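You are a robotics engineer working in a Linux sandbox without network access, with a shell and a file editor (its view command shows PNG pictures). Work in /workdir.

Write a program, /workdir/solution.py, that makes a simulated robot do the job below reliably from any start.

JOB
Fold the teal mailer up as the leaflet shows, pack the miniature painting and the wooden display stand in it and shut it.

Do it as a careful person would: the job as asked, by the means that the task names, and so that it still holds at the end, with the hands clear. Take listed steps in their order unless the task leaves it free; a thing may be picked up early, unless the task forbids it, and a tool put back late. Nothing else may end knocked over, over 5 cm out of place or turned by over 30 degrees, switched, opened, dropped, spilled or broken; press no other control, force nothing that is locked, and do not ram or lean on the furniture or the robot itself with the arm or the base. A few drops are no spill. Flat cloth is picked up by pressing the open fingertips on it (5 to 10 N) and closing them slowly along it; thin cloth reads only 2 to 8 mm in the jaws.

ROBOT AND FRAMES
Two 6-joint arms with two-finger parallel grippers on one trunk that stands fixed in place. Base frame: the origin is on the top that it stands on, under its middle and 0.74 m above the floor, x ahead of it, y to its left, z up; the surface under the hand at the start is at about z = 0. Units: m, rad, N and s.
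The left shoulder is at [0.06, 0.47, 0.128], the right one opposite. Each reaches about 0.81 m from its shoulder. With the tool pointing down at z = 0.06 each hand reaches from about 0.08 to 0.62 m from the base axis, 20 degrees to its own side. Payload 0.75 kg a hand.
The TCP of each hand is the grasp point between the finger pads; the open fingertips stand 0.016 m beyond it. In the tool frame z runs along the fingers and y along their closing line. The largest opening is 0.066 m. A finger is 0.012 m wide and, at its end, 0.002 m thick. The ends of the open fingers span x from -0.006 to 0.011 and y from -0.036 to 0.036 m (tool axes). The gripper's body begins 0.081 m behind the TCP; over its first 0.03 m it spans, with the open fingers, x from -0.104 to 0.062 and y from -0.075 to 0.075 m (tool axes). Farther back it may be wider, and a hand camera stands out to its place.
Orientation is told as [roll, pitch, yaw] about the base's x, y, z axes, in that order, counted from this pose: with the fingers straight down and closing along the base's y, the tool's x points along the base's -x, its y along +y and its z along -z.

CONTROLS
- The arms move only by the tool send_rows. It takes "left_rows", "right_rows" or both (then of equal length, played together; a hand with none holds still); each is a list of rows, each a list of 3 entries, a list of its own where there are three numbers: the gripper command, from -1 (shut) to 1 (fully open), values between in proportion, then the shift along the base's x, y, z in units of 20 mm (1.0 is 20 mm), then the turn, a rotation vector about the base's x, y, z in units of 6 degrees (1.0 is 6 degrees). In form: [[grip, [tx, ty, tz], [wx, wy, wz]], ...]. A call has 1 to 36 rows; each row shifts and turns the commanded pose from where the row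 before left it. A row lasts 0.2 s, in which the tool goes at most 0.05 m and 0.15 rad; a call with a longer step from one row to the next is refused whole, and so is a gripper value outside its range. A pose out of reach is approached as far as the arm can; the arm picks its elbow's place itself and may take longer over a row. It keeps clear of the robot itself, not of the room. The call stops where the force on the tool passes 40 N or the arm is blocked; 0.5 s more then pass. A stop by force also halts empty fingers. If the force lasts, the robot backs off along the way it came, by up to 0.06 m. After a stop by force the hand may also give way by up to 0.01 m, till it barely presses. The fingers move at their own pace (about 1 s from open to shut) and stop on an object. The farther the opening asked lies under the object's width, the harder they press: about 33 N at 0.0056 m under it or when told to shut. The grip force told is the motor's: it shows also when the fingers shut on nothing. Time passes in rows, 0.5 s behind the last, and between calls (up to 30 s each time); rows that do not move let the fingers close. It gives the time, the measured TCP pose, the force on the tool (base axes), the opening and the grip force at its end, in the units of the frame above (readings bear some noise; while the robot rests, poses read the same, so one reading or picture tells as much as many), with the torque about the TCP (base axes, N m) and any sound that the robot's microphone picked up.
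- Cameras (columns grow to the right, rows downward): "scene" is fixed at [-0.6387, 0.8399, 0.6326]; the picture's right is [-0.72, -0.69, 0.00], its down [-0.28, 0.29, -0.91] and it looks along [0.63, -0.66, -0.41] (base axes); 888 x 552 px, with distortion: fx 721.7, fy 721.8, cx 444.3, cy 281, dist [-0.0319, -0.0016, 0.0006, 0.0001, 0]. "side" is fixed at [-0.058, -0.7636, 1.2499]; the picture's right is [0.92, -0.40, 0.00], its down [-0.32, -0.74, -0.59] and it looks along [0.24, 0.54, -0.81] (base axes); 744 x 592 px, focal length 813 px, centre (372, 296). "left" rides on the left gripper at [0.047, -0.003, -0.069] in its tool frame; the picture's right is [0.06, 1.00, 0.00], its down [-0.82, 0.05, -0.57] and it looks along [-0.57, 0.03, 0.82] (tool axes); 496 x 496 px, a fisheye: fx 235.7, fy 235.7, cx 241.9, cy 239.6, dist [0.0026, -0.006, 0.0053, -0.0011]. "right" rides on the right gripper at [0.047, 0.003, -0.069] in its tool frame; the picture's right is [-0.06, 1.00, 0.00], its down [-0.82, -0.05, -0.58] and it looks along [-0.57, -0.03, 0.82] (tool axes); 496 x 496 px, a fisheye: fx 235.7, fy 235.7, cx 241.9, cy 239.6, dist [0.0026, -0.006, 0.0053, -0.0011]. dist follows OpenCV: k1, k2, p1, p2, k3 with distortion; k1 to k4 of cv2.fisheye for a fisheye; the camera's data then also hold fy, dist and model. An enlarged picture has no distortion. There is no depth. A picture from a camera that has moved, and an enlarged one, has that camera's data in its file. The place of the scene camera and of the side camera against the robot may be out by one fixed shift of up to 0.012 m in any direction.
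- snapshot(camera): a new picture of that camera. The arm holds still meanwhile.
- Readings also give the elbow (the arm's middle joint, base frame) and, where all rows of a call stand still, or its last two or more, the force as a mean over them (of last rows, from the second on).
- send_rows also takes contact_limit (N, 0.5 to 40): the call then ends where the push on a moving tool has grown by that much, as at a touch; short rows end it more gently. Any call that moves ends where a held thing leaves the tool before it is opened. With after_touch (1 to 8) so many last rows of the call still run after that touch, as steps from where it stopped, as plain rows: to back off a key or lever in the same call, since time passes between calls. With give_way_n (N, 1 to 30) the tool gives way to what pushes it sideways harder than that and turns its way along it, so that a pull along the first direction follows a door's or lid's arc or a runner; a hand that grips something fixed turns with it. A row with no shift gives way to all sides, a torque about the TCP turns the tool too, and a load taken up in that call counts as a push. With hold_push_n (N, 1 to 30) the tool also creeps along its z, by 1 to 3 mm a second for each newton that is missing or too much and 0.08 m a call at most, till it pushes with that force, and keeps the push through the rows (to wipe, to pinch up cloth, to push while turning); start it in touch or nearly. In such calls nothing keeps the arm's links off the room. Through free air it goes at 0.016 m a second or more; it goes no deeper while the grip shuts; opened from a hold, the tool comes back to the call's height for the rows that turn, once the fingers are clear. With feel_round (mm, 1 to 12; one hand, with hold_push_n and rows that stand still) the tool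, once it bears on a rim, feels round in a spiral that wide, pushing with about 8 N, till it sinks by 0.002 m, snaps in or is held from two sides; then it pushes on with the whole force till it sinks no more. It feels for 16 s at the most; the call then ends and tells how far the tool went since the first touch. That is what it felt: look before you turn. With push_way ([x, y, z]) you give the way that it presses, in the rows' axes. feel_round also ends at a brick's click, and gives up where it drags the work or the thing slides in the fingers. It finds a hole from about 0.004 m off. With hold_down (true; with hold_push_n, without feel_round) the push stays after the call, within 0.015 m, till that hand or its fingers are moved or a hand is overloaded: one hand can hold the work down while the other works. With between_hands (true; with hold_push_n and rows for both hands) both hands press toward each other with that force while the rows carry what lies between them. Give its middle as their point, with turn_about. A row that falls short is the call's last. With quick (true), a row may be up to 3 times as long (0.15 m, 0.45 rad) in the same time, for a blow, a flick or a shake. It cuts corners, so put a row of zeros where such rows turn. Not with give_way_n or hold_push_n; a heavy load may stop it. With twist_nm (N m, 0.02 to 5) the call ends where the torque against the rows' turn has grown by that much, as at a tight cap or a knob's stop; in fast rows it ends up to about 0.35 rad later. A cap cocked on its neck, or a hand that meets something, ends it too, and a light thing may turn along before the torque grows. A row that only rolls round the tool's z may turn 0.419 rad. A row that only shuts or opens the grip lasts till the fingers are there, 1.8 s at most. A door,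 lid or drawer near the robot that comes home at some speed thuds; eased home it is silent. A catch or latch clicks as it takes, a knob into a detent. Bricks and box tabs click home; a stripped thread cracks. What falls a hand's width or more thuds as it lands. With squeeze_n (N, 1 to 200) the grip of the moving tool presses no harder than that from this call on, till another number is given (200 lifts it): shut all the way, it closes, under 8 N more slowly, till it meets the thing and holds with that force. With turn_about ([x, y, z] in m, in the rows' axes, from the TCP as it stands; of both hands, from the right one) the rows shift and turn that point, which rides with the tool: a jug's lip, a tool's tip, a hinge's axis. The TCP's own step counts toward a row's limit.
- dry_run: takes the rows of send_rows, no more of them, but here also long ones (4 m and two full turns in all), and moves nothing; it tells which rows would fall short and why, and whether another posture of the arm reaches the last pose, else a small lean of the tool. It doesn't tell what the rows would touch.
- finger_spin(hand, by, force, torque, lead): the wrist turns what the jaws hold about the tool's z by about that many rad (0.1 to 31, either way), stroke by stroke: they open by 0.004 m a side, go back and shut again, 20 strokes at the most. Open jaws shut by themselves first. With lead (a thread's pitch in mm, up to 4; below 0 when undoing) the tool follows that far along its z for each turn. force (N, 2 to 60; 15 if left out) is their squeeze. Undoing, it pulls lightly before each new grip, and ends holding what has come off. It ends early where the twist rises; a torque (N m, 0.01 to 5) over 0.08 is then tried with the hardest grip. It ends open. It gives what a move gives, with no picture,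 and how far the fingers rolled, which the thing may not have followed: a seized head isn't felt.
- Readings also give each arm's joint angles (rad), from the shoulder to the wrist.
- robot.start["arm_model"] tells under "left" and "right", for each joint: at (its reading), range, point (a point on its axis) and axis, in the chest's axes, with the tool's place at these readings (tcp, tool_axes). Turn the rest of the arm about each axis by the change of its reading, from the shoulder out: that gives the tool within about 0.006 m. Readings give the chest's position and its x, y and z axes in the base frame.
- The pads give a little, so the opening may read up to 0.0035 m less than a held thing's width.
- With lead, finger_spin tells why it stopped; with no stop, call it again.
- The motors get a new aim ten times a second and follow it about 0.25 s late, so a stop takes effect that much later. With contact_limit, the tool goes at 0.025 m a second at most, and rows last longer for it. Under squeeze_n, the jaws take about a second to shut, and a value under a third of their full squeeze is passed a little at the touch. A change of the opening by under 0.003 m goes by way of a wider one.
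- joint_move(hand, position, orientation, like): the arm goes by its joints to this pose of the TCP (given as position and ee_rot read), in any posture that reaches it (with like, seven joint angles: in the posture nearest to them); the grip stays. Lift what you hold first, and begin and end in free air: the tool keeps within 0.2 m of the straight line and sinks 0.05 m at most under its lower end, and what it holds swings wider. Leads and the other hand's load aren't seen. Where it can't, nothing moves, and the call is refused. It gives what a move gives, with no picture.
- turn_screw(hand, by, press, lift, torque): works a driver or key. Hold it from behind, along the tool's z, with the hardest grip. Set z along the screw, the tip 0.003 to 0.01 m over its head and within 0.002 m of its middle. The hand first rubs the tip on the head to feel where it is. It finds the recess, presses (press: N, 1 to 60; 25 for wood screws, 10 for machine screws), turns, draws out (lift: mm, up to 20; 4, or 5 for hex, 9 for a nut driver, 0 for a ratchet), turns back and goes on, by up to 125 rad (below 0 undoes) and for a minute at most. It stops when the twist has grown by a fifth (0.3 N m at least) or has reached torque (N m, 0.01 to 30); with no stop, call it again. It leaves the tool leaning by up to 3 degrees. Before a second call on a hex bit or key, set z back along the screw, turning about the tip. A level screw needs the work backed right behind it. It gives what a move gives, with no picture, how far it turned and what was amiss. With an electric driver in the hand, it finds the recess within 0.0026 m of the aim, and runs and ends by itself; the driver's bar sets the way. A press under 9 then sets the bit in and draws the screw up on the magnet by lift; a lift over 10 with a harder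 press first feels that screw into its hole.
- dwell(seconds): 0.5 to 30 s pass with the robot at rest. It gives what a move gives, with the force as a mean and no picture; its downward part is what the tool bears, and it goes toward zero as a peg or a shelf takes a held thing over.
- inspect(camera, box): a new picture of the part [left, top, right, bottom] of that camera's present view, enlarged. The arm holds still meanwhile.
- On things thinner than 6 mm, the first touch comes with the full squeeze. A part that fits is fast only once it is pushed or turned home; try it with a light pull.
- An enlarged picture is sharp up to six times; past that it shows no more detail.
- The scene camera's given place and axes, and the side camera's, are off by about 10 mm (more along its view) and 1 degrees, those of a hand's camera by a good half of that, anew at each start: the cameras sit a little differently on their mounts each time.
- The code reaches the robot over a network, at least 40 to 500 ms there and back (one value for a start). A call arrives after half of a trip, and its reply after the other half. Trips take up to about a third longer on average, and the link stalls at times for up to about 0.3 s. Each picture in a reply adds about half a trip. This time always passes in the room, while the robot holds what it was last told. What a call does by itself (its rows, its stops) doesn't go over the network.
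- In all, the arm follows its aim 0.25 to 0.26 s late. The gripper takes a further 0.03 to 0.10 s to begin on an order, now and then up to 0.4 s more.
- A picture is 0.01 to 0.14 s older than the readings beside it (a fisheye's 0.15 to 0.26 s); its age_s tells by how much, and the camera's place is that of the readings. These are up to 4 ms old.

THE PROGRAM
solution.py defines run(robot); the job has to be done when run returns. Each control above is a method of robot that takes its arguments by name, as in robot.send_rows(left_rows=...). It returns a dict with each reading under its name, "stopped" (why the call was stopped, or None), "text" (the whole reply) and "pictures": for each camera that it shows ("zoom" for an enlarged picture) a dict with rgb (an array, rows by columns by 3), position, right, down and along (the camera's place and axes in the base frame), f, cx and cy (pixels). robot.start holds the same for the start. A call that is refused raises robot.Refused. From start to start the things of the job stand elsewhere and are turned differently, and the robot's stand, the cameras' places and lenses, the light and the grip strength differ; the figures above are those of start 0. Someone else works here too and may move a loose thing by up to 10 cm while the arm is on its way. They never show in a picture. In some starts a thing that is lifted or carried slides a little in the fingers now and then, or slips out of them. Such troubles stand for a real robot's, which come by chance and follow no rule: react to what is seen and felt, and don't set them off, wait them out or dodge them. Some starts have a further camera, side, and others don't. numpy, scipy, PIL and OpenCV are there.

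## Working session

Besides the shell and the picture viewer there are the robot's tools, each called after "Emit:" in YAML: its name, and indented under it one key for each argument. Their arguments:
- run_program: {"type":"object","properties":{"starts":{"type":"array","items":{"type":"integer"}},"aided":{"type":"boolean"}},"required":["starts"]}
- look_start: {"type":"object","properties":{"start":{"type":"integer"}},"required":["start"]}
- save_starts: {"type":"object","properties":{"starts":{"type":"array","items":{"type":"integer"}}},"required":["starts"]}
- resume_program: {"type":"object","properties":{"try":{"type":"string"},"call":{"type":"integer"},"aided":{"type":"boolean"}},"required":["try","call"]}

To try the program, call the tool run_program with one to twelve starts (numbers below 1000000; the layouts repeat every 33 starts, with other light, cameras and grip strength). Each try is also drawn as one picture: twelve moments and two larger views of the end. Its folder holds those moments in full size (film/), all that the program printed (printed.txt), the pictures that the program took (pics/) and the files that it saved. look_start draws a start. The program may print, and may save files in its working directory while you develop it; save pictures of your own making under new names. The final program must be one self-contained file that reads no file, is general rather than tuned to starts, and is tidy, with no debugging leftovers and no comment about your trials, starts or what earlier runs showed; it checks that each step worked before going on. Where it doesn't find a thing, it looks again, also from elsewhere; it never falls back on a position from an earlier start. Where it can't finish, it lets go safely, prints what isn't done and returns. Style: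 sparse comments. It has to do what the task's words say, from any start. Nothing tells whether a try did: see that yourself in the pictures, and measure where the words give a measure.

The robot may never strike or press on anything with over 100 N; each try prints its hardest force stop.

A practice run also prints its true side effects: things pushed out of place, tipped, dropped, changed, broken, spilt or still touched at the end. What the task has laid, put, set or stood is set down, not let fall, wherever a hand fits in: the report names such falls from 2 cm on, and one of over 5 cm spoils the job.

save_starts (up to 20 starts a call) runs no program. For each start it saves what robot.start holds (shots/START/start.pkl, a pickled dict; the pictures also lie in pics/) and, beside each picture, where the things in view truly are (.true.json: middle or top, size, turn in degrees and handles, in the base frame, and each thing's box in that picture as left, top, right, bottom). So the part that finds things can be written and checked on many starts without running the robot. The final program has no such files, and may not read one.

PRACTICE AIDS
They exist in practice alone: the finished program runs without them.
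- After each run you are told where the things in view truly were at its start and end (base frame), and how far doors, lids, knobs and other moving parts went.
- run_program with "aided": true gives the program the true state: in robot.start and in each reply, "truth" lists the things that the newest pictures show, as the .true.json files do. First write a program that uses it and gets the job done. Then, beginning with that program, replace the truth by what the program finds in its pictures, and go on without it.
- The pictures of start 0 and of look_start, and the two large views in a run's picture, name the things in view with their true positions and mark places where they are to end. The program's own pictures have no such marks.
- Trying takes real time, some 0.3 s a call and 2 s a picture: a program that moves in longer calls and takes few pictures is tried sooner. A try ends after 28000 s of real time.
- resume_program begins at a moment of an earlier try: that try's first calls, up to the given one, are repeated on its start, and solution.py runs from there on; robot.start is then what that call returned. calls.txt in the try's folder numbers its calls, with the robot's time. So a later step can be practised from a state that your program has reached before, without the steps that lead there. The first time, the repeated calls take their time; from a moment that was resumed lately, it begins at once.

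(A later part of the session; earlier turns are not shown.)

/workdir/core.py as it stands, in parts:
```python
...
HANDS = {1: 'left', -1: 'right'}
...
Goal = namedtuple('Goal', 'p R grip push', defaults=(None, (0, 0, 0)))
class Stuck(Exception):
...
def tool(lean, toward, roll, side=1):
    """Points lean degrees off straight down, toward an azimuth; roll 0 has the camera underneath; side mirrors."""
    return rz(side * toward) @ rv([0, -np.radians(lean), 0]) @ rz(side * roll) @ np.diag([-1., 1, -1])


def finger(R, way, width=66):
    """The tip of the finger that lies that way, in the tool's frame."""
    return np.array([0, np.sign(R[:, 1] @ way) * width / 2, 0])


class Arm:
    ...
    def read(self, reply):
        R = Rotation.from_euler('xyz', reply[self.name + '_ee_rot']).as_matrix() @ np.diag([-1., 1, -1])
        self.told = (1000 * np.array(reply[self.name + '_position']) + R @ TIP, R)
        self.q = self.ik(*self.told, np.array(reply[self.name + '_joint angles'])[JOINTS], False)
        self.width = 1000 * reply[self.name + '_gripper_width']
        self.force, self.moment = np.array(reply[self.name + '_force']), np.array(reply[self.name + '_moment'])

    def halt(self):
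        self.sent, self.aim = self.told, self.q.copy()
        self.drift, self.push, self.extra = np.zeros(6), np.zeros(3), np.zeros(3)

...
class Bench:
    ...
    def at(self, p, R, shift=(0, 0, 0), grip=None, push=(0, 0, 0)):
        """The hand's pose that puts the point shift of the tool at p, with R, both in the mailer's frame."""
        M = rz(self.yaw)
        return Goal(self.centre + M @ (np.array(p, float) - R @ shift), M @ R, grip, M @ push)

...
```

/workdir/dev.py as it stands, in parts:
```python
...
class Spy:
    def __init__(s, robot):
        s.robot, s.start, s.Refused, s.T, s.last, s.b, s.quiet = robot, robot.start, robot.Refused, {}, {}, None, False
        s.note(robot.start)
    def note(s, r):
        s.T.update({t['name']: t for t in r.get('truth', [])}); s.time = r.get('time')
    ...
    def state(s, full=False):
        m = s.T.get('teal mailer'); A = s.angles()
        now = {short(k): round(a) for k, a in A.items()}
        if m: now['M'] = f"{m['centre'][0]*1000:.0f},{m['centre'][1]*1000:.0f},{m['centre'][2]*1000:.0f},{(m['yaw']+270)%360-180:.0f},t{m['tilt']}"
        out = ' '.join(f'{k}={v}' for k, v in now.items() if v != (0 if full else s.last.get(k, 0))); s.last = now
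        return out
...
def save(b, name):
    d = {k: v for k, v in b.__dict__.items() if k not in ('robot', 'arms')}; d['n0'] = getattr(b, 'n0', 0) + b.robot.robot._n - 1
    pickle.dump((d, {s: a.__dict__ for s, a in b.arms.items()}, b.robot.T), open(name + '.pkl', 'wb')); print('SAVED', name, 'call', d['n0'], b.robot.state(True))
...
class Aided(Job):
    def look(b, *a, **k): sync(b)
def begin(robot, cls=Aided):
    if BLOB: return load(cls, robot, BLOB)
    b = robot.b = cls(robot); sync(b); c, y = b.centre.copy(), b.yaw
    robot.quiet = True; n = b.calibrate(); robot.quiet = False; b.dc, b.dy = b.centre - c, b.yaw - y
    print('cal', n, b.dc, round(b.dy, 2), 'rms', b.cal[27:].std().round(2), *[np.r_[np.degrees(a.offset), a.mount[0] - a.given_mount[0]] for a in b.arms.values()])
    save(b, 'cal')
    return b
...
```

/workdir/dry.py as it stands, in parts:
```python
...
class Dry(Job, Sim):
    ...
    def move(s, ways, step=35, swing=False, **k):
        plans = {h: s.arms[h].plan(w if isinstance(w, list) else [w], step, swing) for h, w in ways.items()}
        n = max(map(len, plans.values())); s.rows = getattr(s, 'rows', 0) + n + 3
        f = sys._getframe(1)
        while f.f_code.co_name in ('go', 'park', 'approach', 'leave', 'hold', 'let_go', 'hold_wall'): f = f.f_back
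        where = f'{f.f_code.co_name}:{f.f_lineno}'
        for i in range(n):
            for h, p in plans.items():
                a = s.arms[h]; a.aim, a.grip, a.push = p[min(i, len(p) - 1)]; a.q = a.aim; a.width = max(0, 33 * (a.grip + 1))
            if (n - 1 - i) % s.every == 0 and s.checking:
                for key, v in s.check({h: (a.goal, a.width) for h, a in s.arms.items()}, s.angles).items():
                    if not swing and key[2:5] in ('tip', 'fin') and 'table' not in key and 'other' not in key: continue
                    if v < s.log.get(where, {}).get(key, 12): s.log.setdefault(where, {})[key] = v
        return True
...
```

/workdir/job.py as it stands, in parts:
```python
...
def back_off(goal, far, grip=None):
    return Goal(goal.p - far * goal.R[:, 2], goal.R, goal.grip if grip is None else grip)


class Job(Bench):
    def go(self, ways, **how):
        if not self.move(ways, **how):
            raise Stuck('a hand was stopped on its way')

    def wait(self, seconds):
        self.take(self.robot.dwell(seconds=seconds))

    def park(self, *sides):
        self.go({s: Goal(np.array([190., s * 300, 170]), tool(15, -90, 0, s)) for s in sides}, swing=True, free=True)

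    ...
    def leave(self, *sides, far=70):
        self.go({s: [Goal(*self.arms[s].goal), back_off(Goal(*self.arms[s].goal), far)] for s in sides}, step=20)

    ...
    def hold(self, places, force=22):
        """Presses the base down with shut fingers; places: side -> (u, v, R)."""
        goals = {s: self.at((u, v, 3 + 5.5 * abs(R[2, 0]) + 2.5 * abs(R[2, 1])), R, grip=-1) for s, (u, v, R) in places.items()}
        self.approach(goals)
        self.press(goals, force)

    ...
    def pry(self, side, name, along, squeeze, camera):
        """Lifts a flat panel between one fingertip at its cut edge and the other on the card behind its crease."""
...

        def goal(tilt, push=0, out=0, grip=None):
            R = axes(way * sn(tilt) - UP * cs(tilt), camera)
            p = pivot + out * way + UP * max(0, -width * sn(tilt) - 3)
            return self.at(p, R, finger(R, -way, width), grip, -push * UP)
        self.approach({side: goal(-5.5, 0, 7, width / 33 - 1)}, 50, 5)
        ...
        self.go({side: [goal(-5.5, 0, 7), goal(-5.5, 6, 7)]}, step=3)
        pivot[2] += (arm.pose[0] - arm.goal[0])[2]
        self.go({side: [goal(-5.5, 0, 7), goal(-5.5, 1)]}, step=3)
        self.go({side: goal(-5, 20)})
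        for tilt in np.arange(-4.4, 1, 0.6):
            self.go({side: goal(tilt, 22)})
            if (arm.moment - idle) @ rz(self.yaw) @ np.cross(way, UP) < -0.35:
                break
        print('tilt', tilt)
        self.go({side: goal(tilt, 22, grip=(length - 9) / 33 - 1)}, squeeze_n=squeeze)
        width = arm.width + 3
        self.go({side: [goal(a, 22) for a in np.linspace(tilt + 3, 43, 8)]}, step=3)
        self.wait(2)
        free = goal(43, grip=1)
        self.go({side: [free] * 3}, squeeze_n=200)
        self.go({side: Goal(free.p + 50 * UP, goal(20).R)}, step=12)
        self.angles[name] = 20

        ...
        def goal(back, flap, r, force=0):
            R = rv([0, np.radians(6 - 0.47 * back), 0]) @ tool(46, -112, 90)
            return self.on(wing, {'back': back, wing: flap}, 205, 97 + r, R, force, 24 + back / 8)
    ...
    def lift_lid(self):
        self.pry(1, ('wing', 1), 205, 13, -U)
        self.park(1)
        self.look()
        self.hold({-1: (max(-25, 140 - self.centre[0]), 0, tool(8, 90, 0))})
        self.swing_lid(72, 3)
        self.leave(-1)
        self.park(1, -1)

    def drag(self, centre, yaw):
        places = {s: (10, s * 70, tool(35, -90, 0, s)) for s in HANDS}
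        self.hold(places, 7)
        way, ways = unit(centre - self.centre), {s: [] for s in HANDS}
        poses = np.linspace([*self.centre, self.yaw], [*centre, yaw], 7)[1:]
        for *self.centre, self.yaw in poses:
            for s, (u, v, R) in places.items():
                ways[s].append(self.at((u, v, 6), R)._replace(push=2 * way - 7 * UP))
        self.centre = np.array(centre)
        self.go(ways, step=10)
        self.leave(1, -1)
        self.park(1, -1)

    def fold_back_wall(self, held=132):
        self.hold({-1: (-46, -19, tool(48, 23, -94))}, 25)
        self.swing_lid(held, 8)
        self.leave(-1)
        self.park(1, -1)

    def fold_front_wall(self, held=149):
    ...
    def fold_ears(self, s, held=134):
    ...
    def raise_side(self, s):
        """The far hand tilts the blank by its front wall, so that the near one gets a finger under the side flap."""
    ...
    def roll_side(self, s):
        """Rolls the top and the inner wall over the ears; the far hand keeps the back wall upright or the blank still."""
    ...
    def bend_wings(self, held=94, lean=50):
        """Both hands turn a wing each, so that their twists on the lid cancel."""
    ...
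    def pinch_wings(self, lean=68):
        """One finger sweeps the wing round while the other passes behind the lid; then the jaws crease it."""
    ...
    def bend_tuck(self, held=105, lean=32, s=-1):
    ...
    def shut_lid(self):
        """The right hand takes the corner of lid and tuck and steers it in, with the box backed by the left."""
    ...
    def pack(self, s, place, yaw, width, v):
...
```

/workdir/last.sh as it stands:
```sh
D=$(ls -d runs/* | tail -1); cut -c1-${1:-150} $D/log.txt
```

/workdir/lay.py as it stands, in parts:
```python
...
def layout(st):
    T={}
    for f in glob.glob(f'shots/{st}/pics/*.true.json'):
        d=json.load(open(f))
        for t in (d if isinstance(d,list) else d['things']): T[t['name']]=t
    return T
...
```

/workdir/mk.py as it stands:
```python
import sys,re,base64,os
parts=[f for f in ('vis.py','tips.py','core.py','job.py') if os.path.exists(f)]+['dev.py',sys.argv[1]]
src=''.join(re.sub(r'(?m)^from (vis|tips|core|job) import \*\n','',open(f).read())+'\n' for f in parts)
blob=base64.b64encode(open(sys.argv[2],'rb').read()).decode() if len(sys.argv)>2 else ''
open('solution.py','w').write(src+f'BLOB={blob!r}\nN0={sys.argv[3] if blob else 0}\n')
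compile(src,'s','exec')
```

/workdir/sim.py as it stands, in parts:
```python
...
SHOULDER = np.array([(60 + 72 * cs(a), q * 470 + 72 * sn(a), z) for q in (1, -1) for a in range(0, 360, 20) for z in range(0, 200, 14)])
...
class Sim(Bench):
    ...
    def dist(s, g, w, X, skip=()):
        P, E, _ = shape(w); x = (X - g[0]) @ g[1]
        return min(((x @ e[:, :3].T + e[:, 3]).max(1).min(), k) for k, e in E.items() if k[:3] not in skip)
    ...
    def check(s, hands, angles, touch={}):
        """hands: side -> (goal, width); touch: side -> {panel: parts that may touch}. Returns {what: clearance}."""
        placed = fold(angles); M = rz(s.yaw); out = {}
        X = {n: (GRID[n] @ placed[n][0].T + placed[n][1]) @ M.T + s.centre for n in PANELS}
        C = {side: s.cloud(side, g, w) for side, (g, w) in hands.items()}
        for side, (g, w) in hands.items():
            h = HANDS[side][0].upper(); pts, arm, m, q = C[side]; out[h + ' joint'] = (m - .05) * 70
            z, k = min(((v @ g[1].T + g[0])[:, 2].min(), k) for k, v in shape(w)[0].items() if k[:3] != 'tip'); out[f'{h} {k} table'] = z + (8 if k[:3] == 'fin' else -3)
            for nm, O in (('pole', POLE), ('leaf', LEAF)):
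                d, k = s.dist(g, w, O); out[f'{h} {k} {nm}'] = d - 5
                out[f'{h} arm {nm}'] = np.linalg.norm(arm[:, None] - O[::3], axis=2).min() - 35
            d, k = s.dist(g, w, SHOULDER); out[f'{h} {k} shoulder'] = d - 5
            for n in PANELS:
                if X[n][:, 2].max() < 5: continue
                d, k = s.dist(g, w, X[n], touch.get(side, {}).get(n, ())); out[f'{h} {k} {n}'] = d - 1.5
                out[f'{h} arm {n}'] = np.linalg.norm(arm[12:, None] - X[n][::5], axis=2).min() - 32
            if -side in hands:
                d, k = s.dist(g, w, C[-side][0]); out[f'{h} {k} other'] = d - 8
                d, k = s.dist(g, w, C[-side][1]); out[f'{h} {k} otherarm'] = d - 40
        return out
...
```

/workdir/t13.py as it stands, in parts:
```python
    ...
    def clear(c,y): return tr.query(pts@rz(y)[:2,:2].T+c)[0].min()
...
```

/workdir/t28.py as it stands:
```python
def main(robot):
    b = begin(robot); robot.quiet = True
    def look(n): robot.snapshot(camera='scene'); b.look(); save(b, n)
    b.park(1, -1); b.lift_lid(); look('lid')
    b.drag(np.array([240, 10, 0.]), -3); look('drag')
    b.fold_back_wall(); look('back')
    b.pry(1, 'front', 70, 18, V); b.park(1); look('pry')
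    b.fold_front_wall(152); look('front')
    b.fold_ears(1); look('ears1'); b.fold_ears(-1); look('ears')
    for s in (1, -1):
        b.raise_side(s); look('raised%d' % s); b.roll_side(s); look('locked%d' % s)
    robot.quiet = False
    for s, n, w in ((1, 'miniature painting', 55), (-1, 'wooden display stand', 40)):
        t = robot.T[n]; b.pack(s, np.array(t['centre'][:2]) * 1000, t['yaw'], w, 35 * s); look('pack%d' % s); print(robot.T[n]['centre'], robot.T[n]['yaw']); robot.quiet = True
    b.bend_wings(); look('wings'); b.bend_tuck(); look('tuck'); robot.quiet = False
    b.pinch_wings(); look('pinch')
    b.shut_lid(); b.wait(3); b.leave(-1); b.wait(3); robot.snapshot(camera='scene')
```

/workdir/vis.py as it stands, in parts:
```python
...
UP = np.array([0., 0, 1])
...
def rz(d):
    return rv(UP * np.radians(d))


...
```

Emit:
run_program:
  starts: [23]
  aided: true

```text
start 23: the program ran to its end; ended at 107 s after 54 calls; force stops 1, the hardest at 40 N; side effects: mailer is still touched; picture: runs/068_start23/film.png
truly, at the start (base frame, m): teal mailer middle [0.217, 0.042, 0.002], turned -84.0 degrees; miniature painting middle [0.35, 0.441, 0.008], turned 47.0 degrees; teal mailer inside top [0.221, 0.042, 0.003], turned -84.0 degrees; wooden display stand middle [0.066, -0.298, 0.008], turned -8.0 degrees; teal mailer right back ear middle [0.326, -0.083, 0.002], turned to 0.0 degrees (shut 90.0, open 0.0); teal mailer right lid wing middle [0.423, -0.059, 0.002], turned to 0.0 degrees (shut 90.0, open 0.0); teal mailer right outer wall middle [0.23, -0.098, 0.002], turned to 0.0 degrees (shut 90.0, open 0.0); teal mailer right wall top middle [0.233, -0.132, 0.002], turned to 0.0 degrees (shut 90.0, open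 0.0); teal mailer back wall middle [0.314, 0.051, 0.002], turned to -0.0 degrees (shut 90.0, open 0.0); teal mailer right inner wall middle [0.237, -0.166, 0.002], turned to 0.0 degrees (shut 90.0, open 0.0); orange colour block middle [0.338, -0.24, 0.008], turned -7.0 degrees; teal mailer lid middle [0.41, 0.06, 0.002], turned to -0.0 degrees (shut 90.0, open 0.0); teal mailer right front ear middle [0.133, -0.102, 0.002], turned to -0.0 degrees (shut 90.0, open 0.0); teal mailer left back ear middle [0.3, 0.185, 0.002], turned to 0.0 degrees (shut 90.0, open 0.0); teal mailer tuck flap middle [0.503, 0.069, 0.002], turned to -0.0 degrees (shut 90.0, open 0.0); teal mailer left outer wall middle [0.203, 0.181, 0.002], turned to 0.0 degrees (shut 90.0, open 0.0)
truly, at the end (base frame, m): teal mailer middle [0.227, 0.023, 0.002], turned -87.0 degrees; miniature painting middle [0.35, 0.441, 0.008], turned 47.0 degrees; teal mailer inside top [0.231, 0.023, 0.003], turned -87.0 degrees; wooden display stand middle [0.066, -0.298, 0.008], turned -8.0 degrees; teal mailer right outer wall middle [0.236, -0.117, 0.002], turned to 0.1 degrees (shut 90.0, open 0.0); teal mailer left outer wall middle [0.219, 0.163, 0.002], turned to 0.0 degrees (shut 90.0, open 0.0); teal mailer right wall top middle [0.238, -0.152, 0.002], turned to -0.0 degrees (shut 90.0, open 0.0); teal mailer left back ear middle [0.313, 0.163, 0.015], turned to 0.1 degrees (shut 90.0, open 0.0); teal mailer left wall top middle [0.217, 0.197, 0.002], turned to -0.0 degrees (shut 90.0, open 0.0); teal mailer right back ear middle [0.329, -0.106, 0.015], turned to 0.0 degrees (shut 90.0, open 0.0); teal mailer back wall middle [0.322, 0.028, 0.016], turned to 26.8 degrees (shut 90.0, open 0.0); teal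 mailer right front ear middle [0.139, -0.118, 0.002], turned to 0.0 degrees (shut 90.0, open 0.0); teal mailer left front ear middle [0.123, 0.152, 0.002], turned to 0.1 degrees (shut 90.0, open 0.0); teal mailer front wall middle [0.13, 0.017, 0.002], turned to 0.2 degrees (shut 90.0, open 0.0); teal mailer right inner wall middle [0.24, -0.186, 0.002], turned to -0.0 degrees (shut 90.0, open 0.0); teal mailer left inner wall middle [0.215, 0.232, 0.002], turned to -0.0 degrees (shut 90.0, open 0.0)
truly, parts that move: teal mailer right back ear turns from 90 (shut) to 0 (open) degrees: 0 at the start, 0 to 0 on the way, 0 at the end; teal mailer right lid wing turns from 90 (shut) to 0 (open) degrees: 0 at the start, 0 to 0 on the way, 0 at the end; teal mailer right outer wall turns from 90 (shut) to 0 (open) degrees: 0 at the start, 0 to 0.1 on the way, 0.1 at the end; teal mailer right wall top turns from 90 (shut) to 0 (open) degrees: 0 at the start, 0 to 0 on the way, -0 at the end; teal mailer back wall turns from 90 (shut) to 0 (open) degrees: -0 at the start, -0.1 to 65.2 on the way, 26.8 at the end; teal mailer right inner wall turns from 90 (shut) to 0 (open) degrees: 0 at the start, 0 to 0 on the way, -0 at the end; teal mailer lid turns from 90 (shut) to 0 (open) degrees: -0 at the start, -0 to 7.9 on the way, 0.4 at the end; teal mailer right front ear turns from 90 (shut) to 0 (open) degrees: -0 at the start, -0 to -0 on the way, 0 at the end
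```

```bash
cd /workdir; sh last.sh 190
```

```text
cal 10 [1.3 0.5 0. ] -0.16 rms 0.72 [ -0.8  -0.6   0.6   1.4  -0.3  -0.3   5.5   0.9 -10.8] [-0.1 -0.5  0.5  1.5 -1.9 -2.1 -8.4  1.3  6.2]
SAVED cal call 20 M=217,42,2,6,t0
tilt -2.6
SAVED lid call 49 B=29 lw=28 M=218,38,2,4,t0
54 L[-9 82 6] e[-19 12 0] F[2 -2 0] w0 R[5 -58 7] e[-5 12 1] F[-1 -5 1] w0 B=27 M=227,23,2,3,t0 stopped in row 5 (left hand): the force on the tool passed its limit at 40 
    ~~~~~~^^^^^^^^^^^^^^^^^^^^^^^^^^^^^
  File "solution.py", line 662, in drag
    self.go(ways, step=10)
    ~~~~~~~^^^^^^^^^^^^^^^
  File "solution.py", line 558, in go
    raise Stuck('a hand was stopped on its way')
<run_path>.Stuck: a hand was stopped on its way
```

```bash
cd /workdir && python3 - <<'EOF'
s=open('job.py').read()
old=s[s.index("    def drag(self"):s.index("    def fold_back_wall")]
new='''    def drag(self, centre, yaw):
        places = {s: (0, s * 88, tool(10, -90, 90, s)) for s in HANDS}
        self.hold(places, 6)
        heights = {s: self.arms[s].goal[0][2] for s in HANDS}
        stages = int(max(np.linalg.norm(centre - self.centre), 1.5 * abs(yaw - self.yaw)) / 15) + 2
        for *self.centre, self.yaw in np.linspace([*self.centre, self.yaw], [*centre, yaw], stages)[1:]:
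            for s in HANDS:
                heights[s] += np.clip((self.arms[s].force[2] - 10) / 8, -0.5, 3)
            self.go({s: self.at((u, v, heights[s]), R, push=-6 * UP) for s, (u, v, R) in places.items()}, step=6)
        self.centre = np.array(centre)
        self.leave(1, -1)
        self.park(1, -1)

'''
s=s.replace(old,new)
open('job.py','w').write(s)
EOF
cat > d8.py <<'EOF'
from dry import *
from lay import layout
class RB:
    def dwell(s, **k): return {'text': ''}
for st in range(0, 33):
    m = layout(st)['teal mailer']
    b = Dry(m['centre'][0] * 1000, m['centre'][1] * 1000, m['yaw'] + 90); b.robot = RB(); b.checking = False; b.park(1, -1); b.checking = True
    b.angles = {'back': 29, ('wing', 1): 28}
    try: b.drag(np.array([240, 0, 0.]), -3)
    except Stuck as e: print(e)
    L = sorted((round(v), w, k) for w, d in b.log.items() for k, v in d.items() if v < 8); b.log.clear()
    if L: print(st, m['centre'], m['yaw'] + 90, L[:3])
EOF
python3 d8.py | cut -c1-200; sed -i 's/b.drag(np.array(\[240, 10, 0.\]), -3); look/robot.quiet = False; b.drag(np.array([240, 10, 0.]), -3); robot.quiet = True; look/' t28.py; python3 mk.py t28.py
```

```text
(no output)
```

Emit:
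run_program:
  starts: [23]
  aided: true

```text
start 23: the program ran to its end; ended at 272 s after 122 calls; force stops 1, the hardest at 51 N; side effects: mailer is still touched; mailer left front ear is still touched; picture: runs/069_start23/film.png
truly, at the start (base frame, m): teal mailer middle [0.217, 0.042, 0.002], turned -84.0 degrees; miniature painting middle [0.35, 0.441, 0.008], turned 47.0 degrees; teal mailer inside top [0.221, 0.042, 0.003], turned -84.0 degrees; wooden display stand middle [0.066, -0.298, 0.008], turned -8.0 degrees; teal mailer right back ear middle [0.326, -0.083, 0.002], turned to 0.0 degrees (shut 90.0, open 0.0); teal mailer right lid wing middle [0.423, -0.059, 0.002], turned to 0.0 degrees (shut 90.0, open 0.0); teal mailer right outer wall middle [0.23, -0.098, 0.002], turned to 0.0 degrees (shut 90.0, open 0.0); teal mailer right wall top middle [0.233, -0.132, 0.002], turned to 0.0 degrees (shut 90.0, open 0.0); teal mailer back wall middle [0.314, 0.051, 0.002], turned to -0.0 degrees (shut 90.0, open 0.0); teal mailer right inner wall middle [0.237, -0.166, 0.002], turned to 0.0 degrees (shut 90.0, open 0.0); orange colour block middle [0.338, -0.24, 0.008], turned -7.0 degrees; teal mailer lid middle [0.41, 0.06, 0.002], turned to -0.0 degrees (shut 90.0, open 0.0); teal mailer right front ear middle [0.133, -0.102, 0.002], turned to -0.0 degrees (shut 90.0, open 0.0); teal mailer left back ear middle [0.3, 0.185, 0.002], turned to 0.0 degrees (shut 90.0, open 0.0); teal mailer tuck flap middle [0.503, 0.069, 0.002], turned to -0.0 degrees (shut 90.0, open 0.0); teal mailer left outer wall middle [0.203, 0.181, 0.002], turned to 0.0 degrees (shut 90.0, open 0.0)
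truly, at the end (base frame, m): teal mailer middle [0.24, 0.015, 0.002], turned -90.0 degrees; miniature painting middle [0.35, 0.441, 0.008], turned 47.0 degrees; teal mailer inside top [0.244, 0.015, 0.003], turned -90.0 degrees; wooden display stand middle [0.066, -0.298, 0.008], turned -8.0 degrees; teal mailer left front ear middle [0.144, 0.15, 0.002], turned to -0.0 degrees (shut 90.0, open 0.0); teal mailer front wall middle [0.142, 0.015, 0.002], turned to 0.0 degrees (shut 90.0, open 0.0); teal mailer back wall middle [0.32, 0.014, 0.03], turned to 64.2 degrees (shut 90.0, open 0.0); teal mailer left wall top middle [0.241, 0.189, 0.002], turned to -0.1 degrees (shut 90.0, open 0.0); teal mailer left outer wall middle [0.241, 0.155, 0.002], turned to 0.2 degrees (shut 90.0, open 0.0); teal mailer left inner wall middle [0.241, 0.224, 0.002], turned to -0.1 degrees (shut 90.0, open 0.0); teal mailer right outer wall middle [0.239, -0.125, 0.002], turned to 0.1 degrees (shut 90.0, open 0.0); teal mailer left back ear middle [0.294, 0.125, 0.042], turned to 78.2 degrees (shut 90.0, open 0.0); teal mailer right front ear middle [0.142, -0.12, 0.002], turned to 0.0 degrees (shut 90.0, open 0.0); teal mailer right back ear middle [0.318, -0.121, 0.029], turned to 0.0 degrees (shut 90.0, open 0.0); teal mailer right wall top middle [0.238, -0.16, 0.002], turned to -0.0 degrees (shut 90.0, open 0.0); teal mailer lid middle [0.361, 0.014, 0.117], turned to 0.6 degrees (shut 90.0, open 0.0)
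truly, parts that move: teal mailer right back ear turns from 90 (shut) to 0 (open) degrees: 0 at the start, 0 to 0 on the way, 0 at the end; teal mailer right lid wing turns from 90 (shut) to 0 (open) degrees: 0 at the start, 0 to 0.1 on the way, 0.1 at the end; teal mailer right outer wall turns from 90 (shut) to 0 (open) degrees: 0 at the start, 0 to 0.2 on the way, 0.1 at the end; teal mailer right wall top turns from 90 (shut) to 0 (open) degrees: 0 at the start, 0 to 0 on the way, -0 at the end; teal mailer back wall turns from 90 (shut) to 0 (open) degrees: -0 at the start, -0.1 to 130.2 on the way, 64.2 at the end; teal mailer right inner wall turns from 90 (shut) to 0 (open) degrees: 0 at the start, 0 to 0 on the way, -0 at the end; teal mailer lid turns from 90 (shut) to 0 (open) degrees: -0 at the start, -0.7 to 8.1 on the way, 0.6 at the end; teal mailer right front ear turns from 90 (shut) to 0 (open) degrees: -0 at the start, -0 to -0 on the way, 0 at the end
```

```bash
cd /workdir; sh last.sh 190
```

```text
cal 10 [0.8 0.1 0. ] -0.15 rms 0.77 [ -0.7  -0.6   0.6   1.4  -0.3  -0.2   5.5   0.9 -10.8] [-0.  -0.7  0.6  1.5 -1.9 -2.1 -8.4  1.4  6.2]
SAVED cal call 20 M=217,42,2,6,t0
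tilt -2.6
SAVED lid call 50 B=29 lw=28 M=218,38,2,4,t0
51 L[-1 101 71] e[-1 0 -1] F[0 3 0] w0 R[-2 -101 71] e[-2 0 -2] F[-2 -4 0] w0  
52 L[0 90 12] e[0 0 1] F[0 0 2] w0 R[1 -90 12] e[1 0 1] F[0 1 2] w0  
53 L[0 89 4] e[0 1 0] F[0 3 14] w0 R[-1 -89 3] e[-1 -1 0] F[-1 -3 11] w0  
54 L[0 89 4] e[0 1 0] F[-1 3 14] w0 R[-1 -89 3] e[-1 -1 0] F[-1 -3 12] w0  
55 L[-5 90 4] e[-5 2 0] F[-5 9 16] w0 R[-3 -89 3] e[-3 -1 0] F[1 4 3] w0 B=27 M=222,30,2,3,t0 
56 L[-6 89 4] e[-6 1 -1] F[-6 7 12] w0 R[-3 -88 3] e[-3 0 0] F[2 4 4] w0 M=227,23,2,2,t0 
57 L[-5 88 4] e[-5 0 -1] F[-6 8 10] w0 R[-3 -88 3] e[-3 0 0] F[1 4 3] w0 B=26 M=235,15,2,0,t0 
58 L[0 99 72] e[0 -1 -2] F[1 0 -3] w0 R[-1 -100 71] e[-1 0 -1] F[0 0 -3] w0 M=235,14,2,0,t0 
59 L[-64 287 169] e[1 0 -1] F[3 -2 1] w0 R[-34 -312 171] e[0 0 1] F[1 2 1] w0  
SAVED drag call 60 B=26 lw=28 M=235,14,2,0,t0
SAVED back call 74 B=70 Lid=1 lw=24 M=235,15,2,0,t0
tilt -2.0
SAVED pry call 91 B=69 Lid=1 lw=24 M=239,14,2,0,t0
SAVED front call 107 F=1 B=69 Lid=1 lw=24 M=239,14,2,0,t0
122 L[-103 169 4] e[0 14 19] F[0 0 2] w0 F=0 B=64 lbe=78 M=240,15,2,0,t0 stopped in row 4 (left hand): the force on the tool passed its limit at 51 
    ~~~~~~~~~~~~~^^^^^^^^^^^^^^^^^^^^^^^^^^^^^^^^^
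  File "solution.py", line 571, in approach
    self.go({s: back_off(g, near) for s, g in goals.items()}, step=20, free=True)
    ~~~~~~~^^^^^^^^^^^^^^^^^^^^^^^^^^^^^^^^^^^^^^^^^^^^^^^^^^^^^^^^^^^^^^^^^^^^^^
  File "solution.py", line 558, in go
    raise Stuck('a hand was stopped on its way')
<run_path>.Stuck: a hand was stopped on its way
```

```bash
cd /workdir && cat > t29.py <<'EOF'
def main(robot):
    b = begin(robot); robot.snapshot(camera='scene'); b.look(); print(robot.state(True), b.dc, b.dy)
    real = robot.robot.send_rows
    b.pry(1, 'front', 70, 18, V); b.park(1); robot.snapshot(camera='scene'); b.look(); save(b, 'pry')
EOF
python3 - <<'EOF'
s=open('/workdir/dev.py').read()
s=s.replace("""w{a.width:.0f}\"""","""w{a.width:.1f}{(a.moment@M*100).round().astype(int) if getattr(s, 'mom', 0) else ''}\"""").replace("s.note(robot.start)\n","s.note(robot.start); s.mom = 0\n")
open('/workdir/dev.py','w').write(s)
EOF
sed -i 's/real = robot.robot.send_rows/robot.mom = 1/' t29.py; python3 mk.py t29.py runs/069_start23/back.pkl 74
```

```text
(no output)
```

Emit:
resume_program:
  try: "069_start23"
  call: 74
  aided: true

```text
start 23: the program ran to its end; ended at 188 s after 17 calls; force stops 4, the hardest at 54 N; side effects: cw orange was pushed out of place; picture: runs/070_start23/film.png
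truly, at the start (base frame, m): teal mailer middle [0.217, 0.042, 0.002], turned -84.0 degrees; miniature painting middle [0.35, 0.441, 0.008], turned 47.0 degrees; teal mailer inside top [0.221, 0.042, 0.003], turned -84.0 degrees; wooden display stand middle [0.066, -0.298, 0.008], turned -8.0 degrees; teal mailer right back ear middle [0.326, -0.083, 0.002], turned to 0.0 degrees (shut 90.0, open 0.0); teal mailer right lid wing middle [0.423, -0.059, 0.002], turned to 0.0 degrees (shut 90.0, open 0.0); teal mailer right outer wall middle [0.23, -0.098, 0.002], turned to 0.0 degrees (shut 90.0, open 0.0); teal mailer right wall top middle [0.233, -0.132, 0.002], turned to 0.0 degrees (shut 90.0, open 0.0); teal mailer back wall middle [0.314, 0.051, 0.002], turned to -0.0 degrees (shut 90.0, open 0.0); teal mailer right inner wall middle [0.237, -0.166, 0.002], turned to 0.0 degrees (shut 90.0, open 0.0); orange colour block middle [0.338, -0.24, 0.008], turned -7.0 degrees; teal mailer lid middle [0.41, 0.06, 0.002], turned to -0.0 degrees (shut 90.0, open 0.0); teal mailer right front ear middle [0.133, -0.102, 0.002], turned to -0.0 degrees (shut 90.0, open 0.0); teal mailer left back ear middle [0.3, 0.185, 0.002], turned to 0.0 degrees (shut 90.0, open 0.0); teal mailer tuck flap middle [0.503, 0.069, 0.002], turned to -0.0 degrees (shut 90.0, open 0.0); teal mailer left outer wall middle [0.203, 0.181, 0.002], turned to 0.0 degrees (shut 90.0, open 0.0)
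truly, at the end (base frame, m): teal mailer middle [0.255, -0.012, 0.002], turned -85.0 degrees; miniature painting middle [0.35, 0.441, 0.008], turned 47.0 degrees; teal mailer inside top [0.259, -0.011, 0.003], turned -85.0 degrees; wooden display stand middle [0.066, -0.298, 0.008], turned -8.0 degrees; teal mailer left inner wall middle [0.237, 0.197, 0.002], turned to -0.0 degrees (shut 90.0, open 0.0); teal mailer left wall top middle [0.24, 0.163, 0.002], turned to -0.0 degrees (shut 90.0, open 0.0); teal mailer left outer wall middle [0.243, 0.128, 0.002], turned to 0.0 degrees (shut 90.0, open 0.0); teal mailer left front ear middle [0.147, 0.114, 0.002], turned to 0.0 degrees (shut 90.0, open 0.0); teal mailer left back ear middle [0.34, 0.131, 0.002], turned to 0.5 degrees (shut 90.0, open 0.0); teal mailer right inner wall middle [0.273, -0.22, 0.002], turned to -0.0 degrees (shut 90.0, open 0.0); teal mailer right wall top middle [0.27, -0.186, 0.002], turned to 0.0 degrees (shut 90.0, open 0.0); teal mailer right front ear middle [0.171, -0.154, 0.002], turned to 0.0 degrees (shut 90.0, open 0.0); orange colour block middle [0.361, -0.261, 0.008], turned 26.0 degrees; teal mailer right outer wall middle [0.267, -0.151, 0.002], turned to 0.1 degrees (shut 90.0, open 0.0); teal mailer left lid wing middle [0.44, 0.124, 0.011], turned to 22.7 degrees (shut 90.0, open 0.0); teal mailer right back ear middle [0.363, -0.137, 0.002], turned to 0.2 degrees (shut 90.0, open 0.0)
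truly, parts that move: teal mailer right back ear turns from 90 (shut) to 0 (open) degrees: 0 at the start, 0 to 0.2 on the way, 0.2 at the end; teal mailer right lid wing turns from 90 (shut) to 0 (open) degrees: 0 at the start, 0 to 0 on the way, 0 at the end; teal mailer right outer wall turns from 90 (shut) to 0 (open) degrees: 0 at the start, 0 to 0.1 on the way, 0.1 at the end; teal mailer right wall top turns from 90 (shut) to 0 (open) degrees: 0 at the start, -0.1 to 0 on the way, 0 at the end; teal mailer back wall turns from 90 (shut) to 0 (open) degrees: -0 at the start, -0.1 to 0.1 on the way, -0 at the end; teal mailer right inner wall turns from 90 (shut) to 0 (open) degrees: 0 at the start, 0 to 0 on the way, -0 at the end; teal mailer lid turns from 90 (shut) to 0 (open) degrees: -0 at the start, -0 to 0.1 on the way, 0 at the end; teal mailer right front ear turns from 90 (shut) to 0 (open) degrees: -0 at the start, -0 to -0 on the way, 0 at the end
```

```bash
cd /workdir; sh last.sh 190; grep -l "^tilt" runs/0[34]*/log.txt
```

```text
1 snapshot B=70 Lid=1 lw=23 M=253,-11,2,5,t0
B=70 Lid=1 lw=23 M=253,-11,2,5,t0 [0.8 0.1 0. ] -0.15445215060607342
2 L[-65 51 84] e[42 -19 30] F[-1 7 -1] w65.6[-9 2 1] B=0 
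3 L[-100 74 4] e[2 4 -5] F[0 -4 0] w65.6[6 5 3]  
4 L[-100 72 4] e[2 2 0] F[1 1 13] w65.6[15 53 -10]  
5 L[-96 70 5] e[-1 0 1] F[-1 5 1] w65.7[9 -1 0] M=254,-11,2,5,t0 
6 L[-96 69 3] e[-1 -1 0] F[1 2 19] w65.5[-16 61 -2]  
7 L[-96 69 3] e[-1 -1 0] F[0 2 19] w65.5[-17 64 -3]  
8 L[-96 69 3] e[-1 -1 0] F[0 4 20] w65.6[-16 64 1]  
9 L[-96 69 3] e[-1 -1 0] F[0 3 19] w65.6[-17 17 -1]  
10 L[-96 69 3] e[-1 -1 1] F[-1 3 20] w65.7[-10 -74 4]  
tilt -2.6
11 L[-96 69 3] e[-1 -1 1] F[-2 1 25] w64.8[14 -79 3]  
12 L[-85 73 23] e[2 3 -4] F[-1 2 17] w52.3[-8 -28 2]  
14 L[-85 70 29] e[2 0 2] F[-2 5 1] w65.8[0 -4 -1] M=255,-12,2,5,t0 
15 L[-86 68 78] e[1 -2 1] F[2 -8 -2] w65.8[3 6 -8]  
16 L[-37 313 172] e[0 -2 2] F[2 -2 2] w65.8[3 13 1]  
SAVED pry call 91 Lid=1 lw=23 M=255,-12,2,5,t0
runs/038_start23/log.txt
runs/039_start23/log.txt
runs/043_start23/log.txt
```

```bash
cd /workdir && for r in 038 039 043; do echo == $r; grep -B9 -A5 "^tilt" runs/${r}_start23/log.txt | cut -c1-110 | tail -15; done; diff <(sed -n '/def pry/,/def swing_lid/p' runs/043_start23/solution.py) <(sed -n '/def pry/,/def swing_lid/p' job.py); grep -n "b.pry" runs/043_start23/solution.py runs/039_start23/solution.py
```

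```text
== 038
SAVED back call 64 B=71 Lid=1 lw=23 M=239,3,2,3,t0
45 L[-107 70 54] e[-1 0 0] F[-1 4 1] w66  
46 L[-101 70 9] e[1 0 1] F[0 -1 2] w66  
47 L[-101 71 4] e[1 1 0] F[-1 2 11] w66  
48 L[-101 70 4] e[-6 0 0] F[-1 4 26] w66  
49 L[-101 70 3] e[-6 0 0] F[-1 3 23] w66  
50 L[-101 70 3] e[-6 0 0] F[0 2 24] w66  
51 L[-101 70 2] e[-6 0 0] F[-2 3 24] w66  
52 L[-101 70 2] e[-6 0 0] F[-3 5 24] w66  
tilt -2.6
53 L[-99 70 2] e[-4 0 0] F[-3 3 28] w60  
54 L[-89 69 26] e[-4 -1 0] F[-3 3 24] w60 F=45 
56 L[-90 69 28] e[-5 -1 2] F[-4 3 5] w65 F=20 
57 L[-85 71 74] e[0 1 -1] F[2 -6 0] w66 M=242,3,2,2,t0 
58 L[-35 297 170] e[0 -1 0] F[2 -2 1] w66  
== 039
F=78 B=71 Lid=1 lfe=-1 lw=21 rfe=-1 M=241,5,2,4,t0
tilt -2.6
tilt -2.6
SAVED inner call 121 F=78 B=70 lfe=-1 li=21 lw=21 rfe=-1 ri=21 M=242,5,2,4,t0
           ~~~~~~~~~^^^^^^^^^^^^^
  File "solution.py", line 457, in move
    plans = {s: self.arms[s].plan(way if isinstance(way, list) else [way], step, swing) for s, way in ways.ite
                ~~~~~~~~~~~~~~~~~^^^^^^^^^^^^^^^^^^^^^^^^^^^^^^^^^^^^^^^^^^^^^^^^^^^^^^
== 043
11 L[-16 72 24] e[5 4 -6] F[-6 -2 11] w0 F=160 lfe=-72 rfe=-72 
12 L[-15 72 25] e[5 4 -6] F[-5 -3 8] w0 F=159 lfe=-73 rfe=-73 
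13 L[-16 73 26] e[5 5 -5] F[-3 -1 5] w0 F=158 lfe=-70 rfe=-70 
14 L[-17 73 28] e[4 5 -3] F[-2 4 3] w0 F=156 lfe=-63 rfe=-63 
15 dwell F=155
16 L[-90 68 51] e[0 0 0] F[1 4 1] w0 F=92 lfe=-36 rfe=-36 
17 L[-127 106 95] e[0 0 -1] F[-1 -3 -1] w0 R[22 -49 71] e[1 1 0] F[-1 -1 -3] w0  
18 L[-31 296 171] e[1 -1 1] F[1 -1 -3] w0 R[-70 -300 171] e[2 2 1] F[2 2 0] w0  
SAVED front call 109 F=92 B=71 Lid=1 lfe=-36 lw=21 rfe=-36 M=241,6,2,4,t0
tilt -3.2
tilt -2.0
SAVED inner call 139 F=91 B=70 lfe=-36 li=21 lw=21 rfe=-36 ri=21 M=242,4,2,3,t0
F=84 B=65 lfe=79 lbe=79 M=242,5,2,3,t0
SAVED ears call 185 F=81 B=64 lfe=79 lbe=79 li=21 lw=21 rfe=79 rbe=77 ri=21 M=242,5,2,3,t0
runs/043_start23/solution.py:811:    for s in HANDS: b.pry(s, ('inner', s), 0, 15, U); b.park(s); b.look()
runs/039_start23/solution.py:790:        b.pry(s, ('inner', s), 0, 15, U); b.park(s); b.look()
```

```bash
cd /workdir && python3 - <<'EOF'
s=open('job.py').read()
s=s.replace("""        def goal(tilt, push=0, out=0, grip=None):""","""        def goal(tilt, push=0, out=0, grip=None, lean_in=0):""")
s=s.replace("return self.at(p, R, finger(R, -way, width), grip, -push * UP)","return self.at(p, R, finger(R, -way, width), grip, -push * UP - lean_in * way)")
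s=s.replace("""        print('tilt', tilt)
        self.go({side: goal(tilt, 22, grip=(length - 9) / 33 - 1)}, squeeze_n=squeeze)
        width = arm.width + 3
        self.go({side: [goal(a, 22) for a in np.linspace(tilt + 3, 43, 8)]}, step=3)
""","""        self.go({side: [goal(tilt, 22, 0, (length - 9) / 33 - 1, squeeze / 2)] * 3}, squeeze_n=squeeze)
        width = arm.width + 3
        self.go({side: [goal(a, 22, lean_in=squeeze / 2) for a in np.linspace(tilt + 1, 24, 12)] + [goal(a, 22) for a in (30, 36, 43)]}, step=3)
""")
s=s.replace("max(-25, 140 - self.centre[0]), 0, tool(8, 90, 0))})","max(-25, 140 - self.centre[0]), 0, tool(8, 90, 0))}, 17)")
open('job.py','w').write(s)
s=open('sim.py').read()
s=s.replace("            d, k = s.dist(g, w, SHOULDER)","""            for nm, O in getattr(s, 'things', {}).items():
                if np.linalg.norm(O[0] - g[0]) < 260: d, k = s.dist(g, w, O); out[f'{h} {k} THING{nm}'] = d
            d, k = s.dist(g, w, SHOULDER)""")
open('sim.py','w').write(s)
s=open('dry.py').read()
s=s.replace("'hold_wall')","'hold_wall', 'press')").replace("and 'other' not in key: continue","and 'other' not in key and 'THING' not in key and 'pole' not in key and 'leaf' not in key: continue")
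s+='''
class RB:
    def dwell(s, **k): return {'text': ''}
def boxes(T):
    out = {}
    for n, t in T.items():
        if n.startswith('teal') or n.startswith('goal') or 'size' not in t: continue
        a, b = np.array(t['size'][:2]) * 500
        out[n.split()[0]] = np.array([(x, y, z) for x in np.linspace(-a, a, 9) for y in np.linspace(-b, b, 7) for z in (2, 16)]) @ rz(t['yaw']).T + [*np.array(t['centre'][:2]) * 1000, 0]
    return out
def chain_(b):
    A = b.angles
    yield 'back'; b.fold_back_wall(); A['back'] = 70
    yield 'pry'; b.pry(1, 'front', 70, 18, V); b.park(1)
    yield 'front'; b.fold_front_wall(152)
    for s in (1, -1): yield 'ears'; b.fold_ears(s)
    A['back'] = 64
    for s in (1, -1):
        yield 'raise'; b.raise_side(s)
        yield 'roll'; b.roll_side(s); A.update({'back': 86, **{(n, s): 90 for n in ('outer', 'top', 'inner', 'frontear', 'backear')}})
    yield 'wings'; b.bend_wings()
    yield 'tuck'; b.bend_tuck()
    yield 'pinch'; b.pinch_wings()
    yield 'shut'; b.shut_lid()
    yield 'end'
'''
open('dry.py','w').write(s)
EOF
cat > d10.py <<'EOF'
from dry import *
import os
k = int(sys.argv[1])
poses = [(x, y, a) for y in (0, 50, 100, -60) for a in (0, 15, -15) for x in (240, 220)]
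for pose in poses[k::2]:
    b = Dry(*pose); b.robot = RB(); b.every = 4; b.checking = False; b.park(1, -1); b.checking = True; b.angles = {'back': 27, ('wing', 1): 25}; out = []
    try:
        for st in chain_(b): pass
    except Stuck as e: out.append(st + ' ' + str(e))
    L = {}
    for w, d in b.log.items():
        for key, v in d.items():
            if any(x in key for x in ('joint', 'pole', 'leaf', 'shoulder', 'other')) and v < 3: kk = w.split(':')[0] + ' ' + key; L[kk] = min(L.get(kk, 9), round(v))
    b.log.clear(); print(pose, out, ' | '.join(f'{v} {q}' for q, v in sorted(L.items(), key=lambda x: x[1])[:6]), flush=True)
EOF
(OMP_NUM_THREADS=1 python3 d10.py 0 > d10a.txt 2>&1 &) ; (OMP_NUM_THREADS=1 python3 d10.py 1 > d10b.txt 2>&1 &)
cat > t28.py <<'EOF'
def main(robot):
    b = begin(robot); robot.quiet = True
    def look(n): robot.snapshot(camera='scene'); b.look(); save(b, n)
    def step(name, act, done, loud=False):
        for k in range(3):
            robot.quiet = not (loud or k)
            try: act()
            except Stuck as e:
                print('STUCK', name, e)
                for a in b.arms.values(): a.halt()
                b.go({s: [Goal(*a.goal, min(1, a.grip + 0.6))] * 3 + [back_off(Goal(*a.goal), 60)] for s, a in b.arms.items() if a.pose[0][2] < 150 or abs(a.pose[0][1]) < 250}); b.park(1, -1)
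            robot.quiet = True; look(name)
            if done(b.angles): return
        raise Stuck(name)
    b.park(1, -1)
    step('lid', b.lift_lid, lambda A: A['back'] > 18)
    step('drag', lambda: b.drag(np.array([240, 22, 0.]), 0), lambda A: True)
    step('back', b.fold_back_wall, lambda A: A['back'] > 60)
    step('pry', lambda: (b.pry(1, 'front', 70, 22, V), b.park(1)), lambda A: A['front'] > 12, True)
    step('front', lambda: b.fold_front_wall(152), lambda A: A['front'] > 78)
    for s in (1, -1): step('ears%d' % s, lambda: b.fold_ears(s), lambda A: min(A['frontear', s], A['backear', s]) > 73)
    for s in (1, -1):
        step('raised%d' % s, lambda: b.raise_side(s), lambda A: A['outer', s] > 30)
        step('locked%d' % s, lambda: b.roll_side(s), lambda A: A['top', s] > 70 and A['top', s] + A['inner', s] > 174)
    for s, n, w in ((1, 'miniature painting', 55), (-1, 'wooden display stand', 40)):
        t = robot.T[n]; step('pack%d' % s, lambda: b.pack(s, np.array(t['centre'][:2]) * 1000, t['yaw'], w, 35 * s), lambda A: True, s > 0); print(robot.T[n]['centre'], robot.T[n]['yaw'])
    step('wings', b.bend_wings, lambda A: min(A['wing', s] for s in HANDS) > 40)
    step('tuck', b.bend_tuck, lambda A: A['tuck'] > 40)
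    step('pinch', b.pinch_wings, lambda A: min(A['wing', s] for s in HANDS) > 85, True)
    robot.quiet = False
    b.shut_lid(); b.wait(3); b.leave(-1); b.wait(3); robot.snapshot(camera='scene')
EOF
python3 mk.py t28.py
```

```text
(no output)
```

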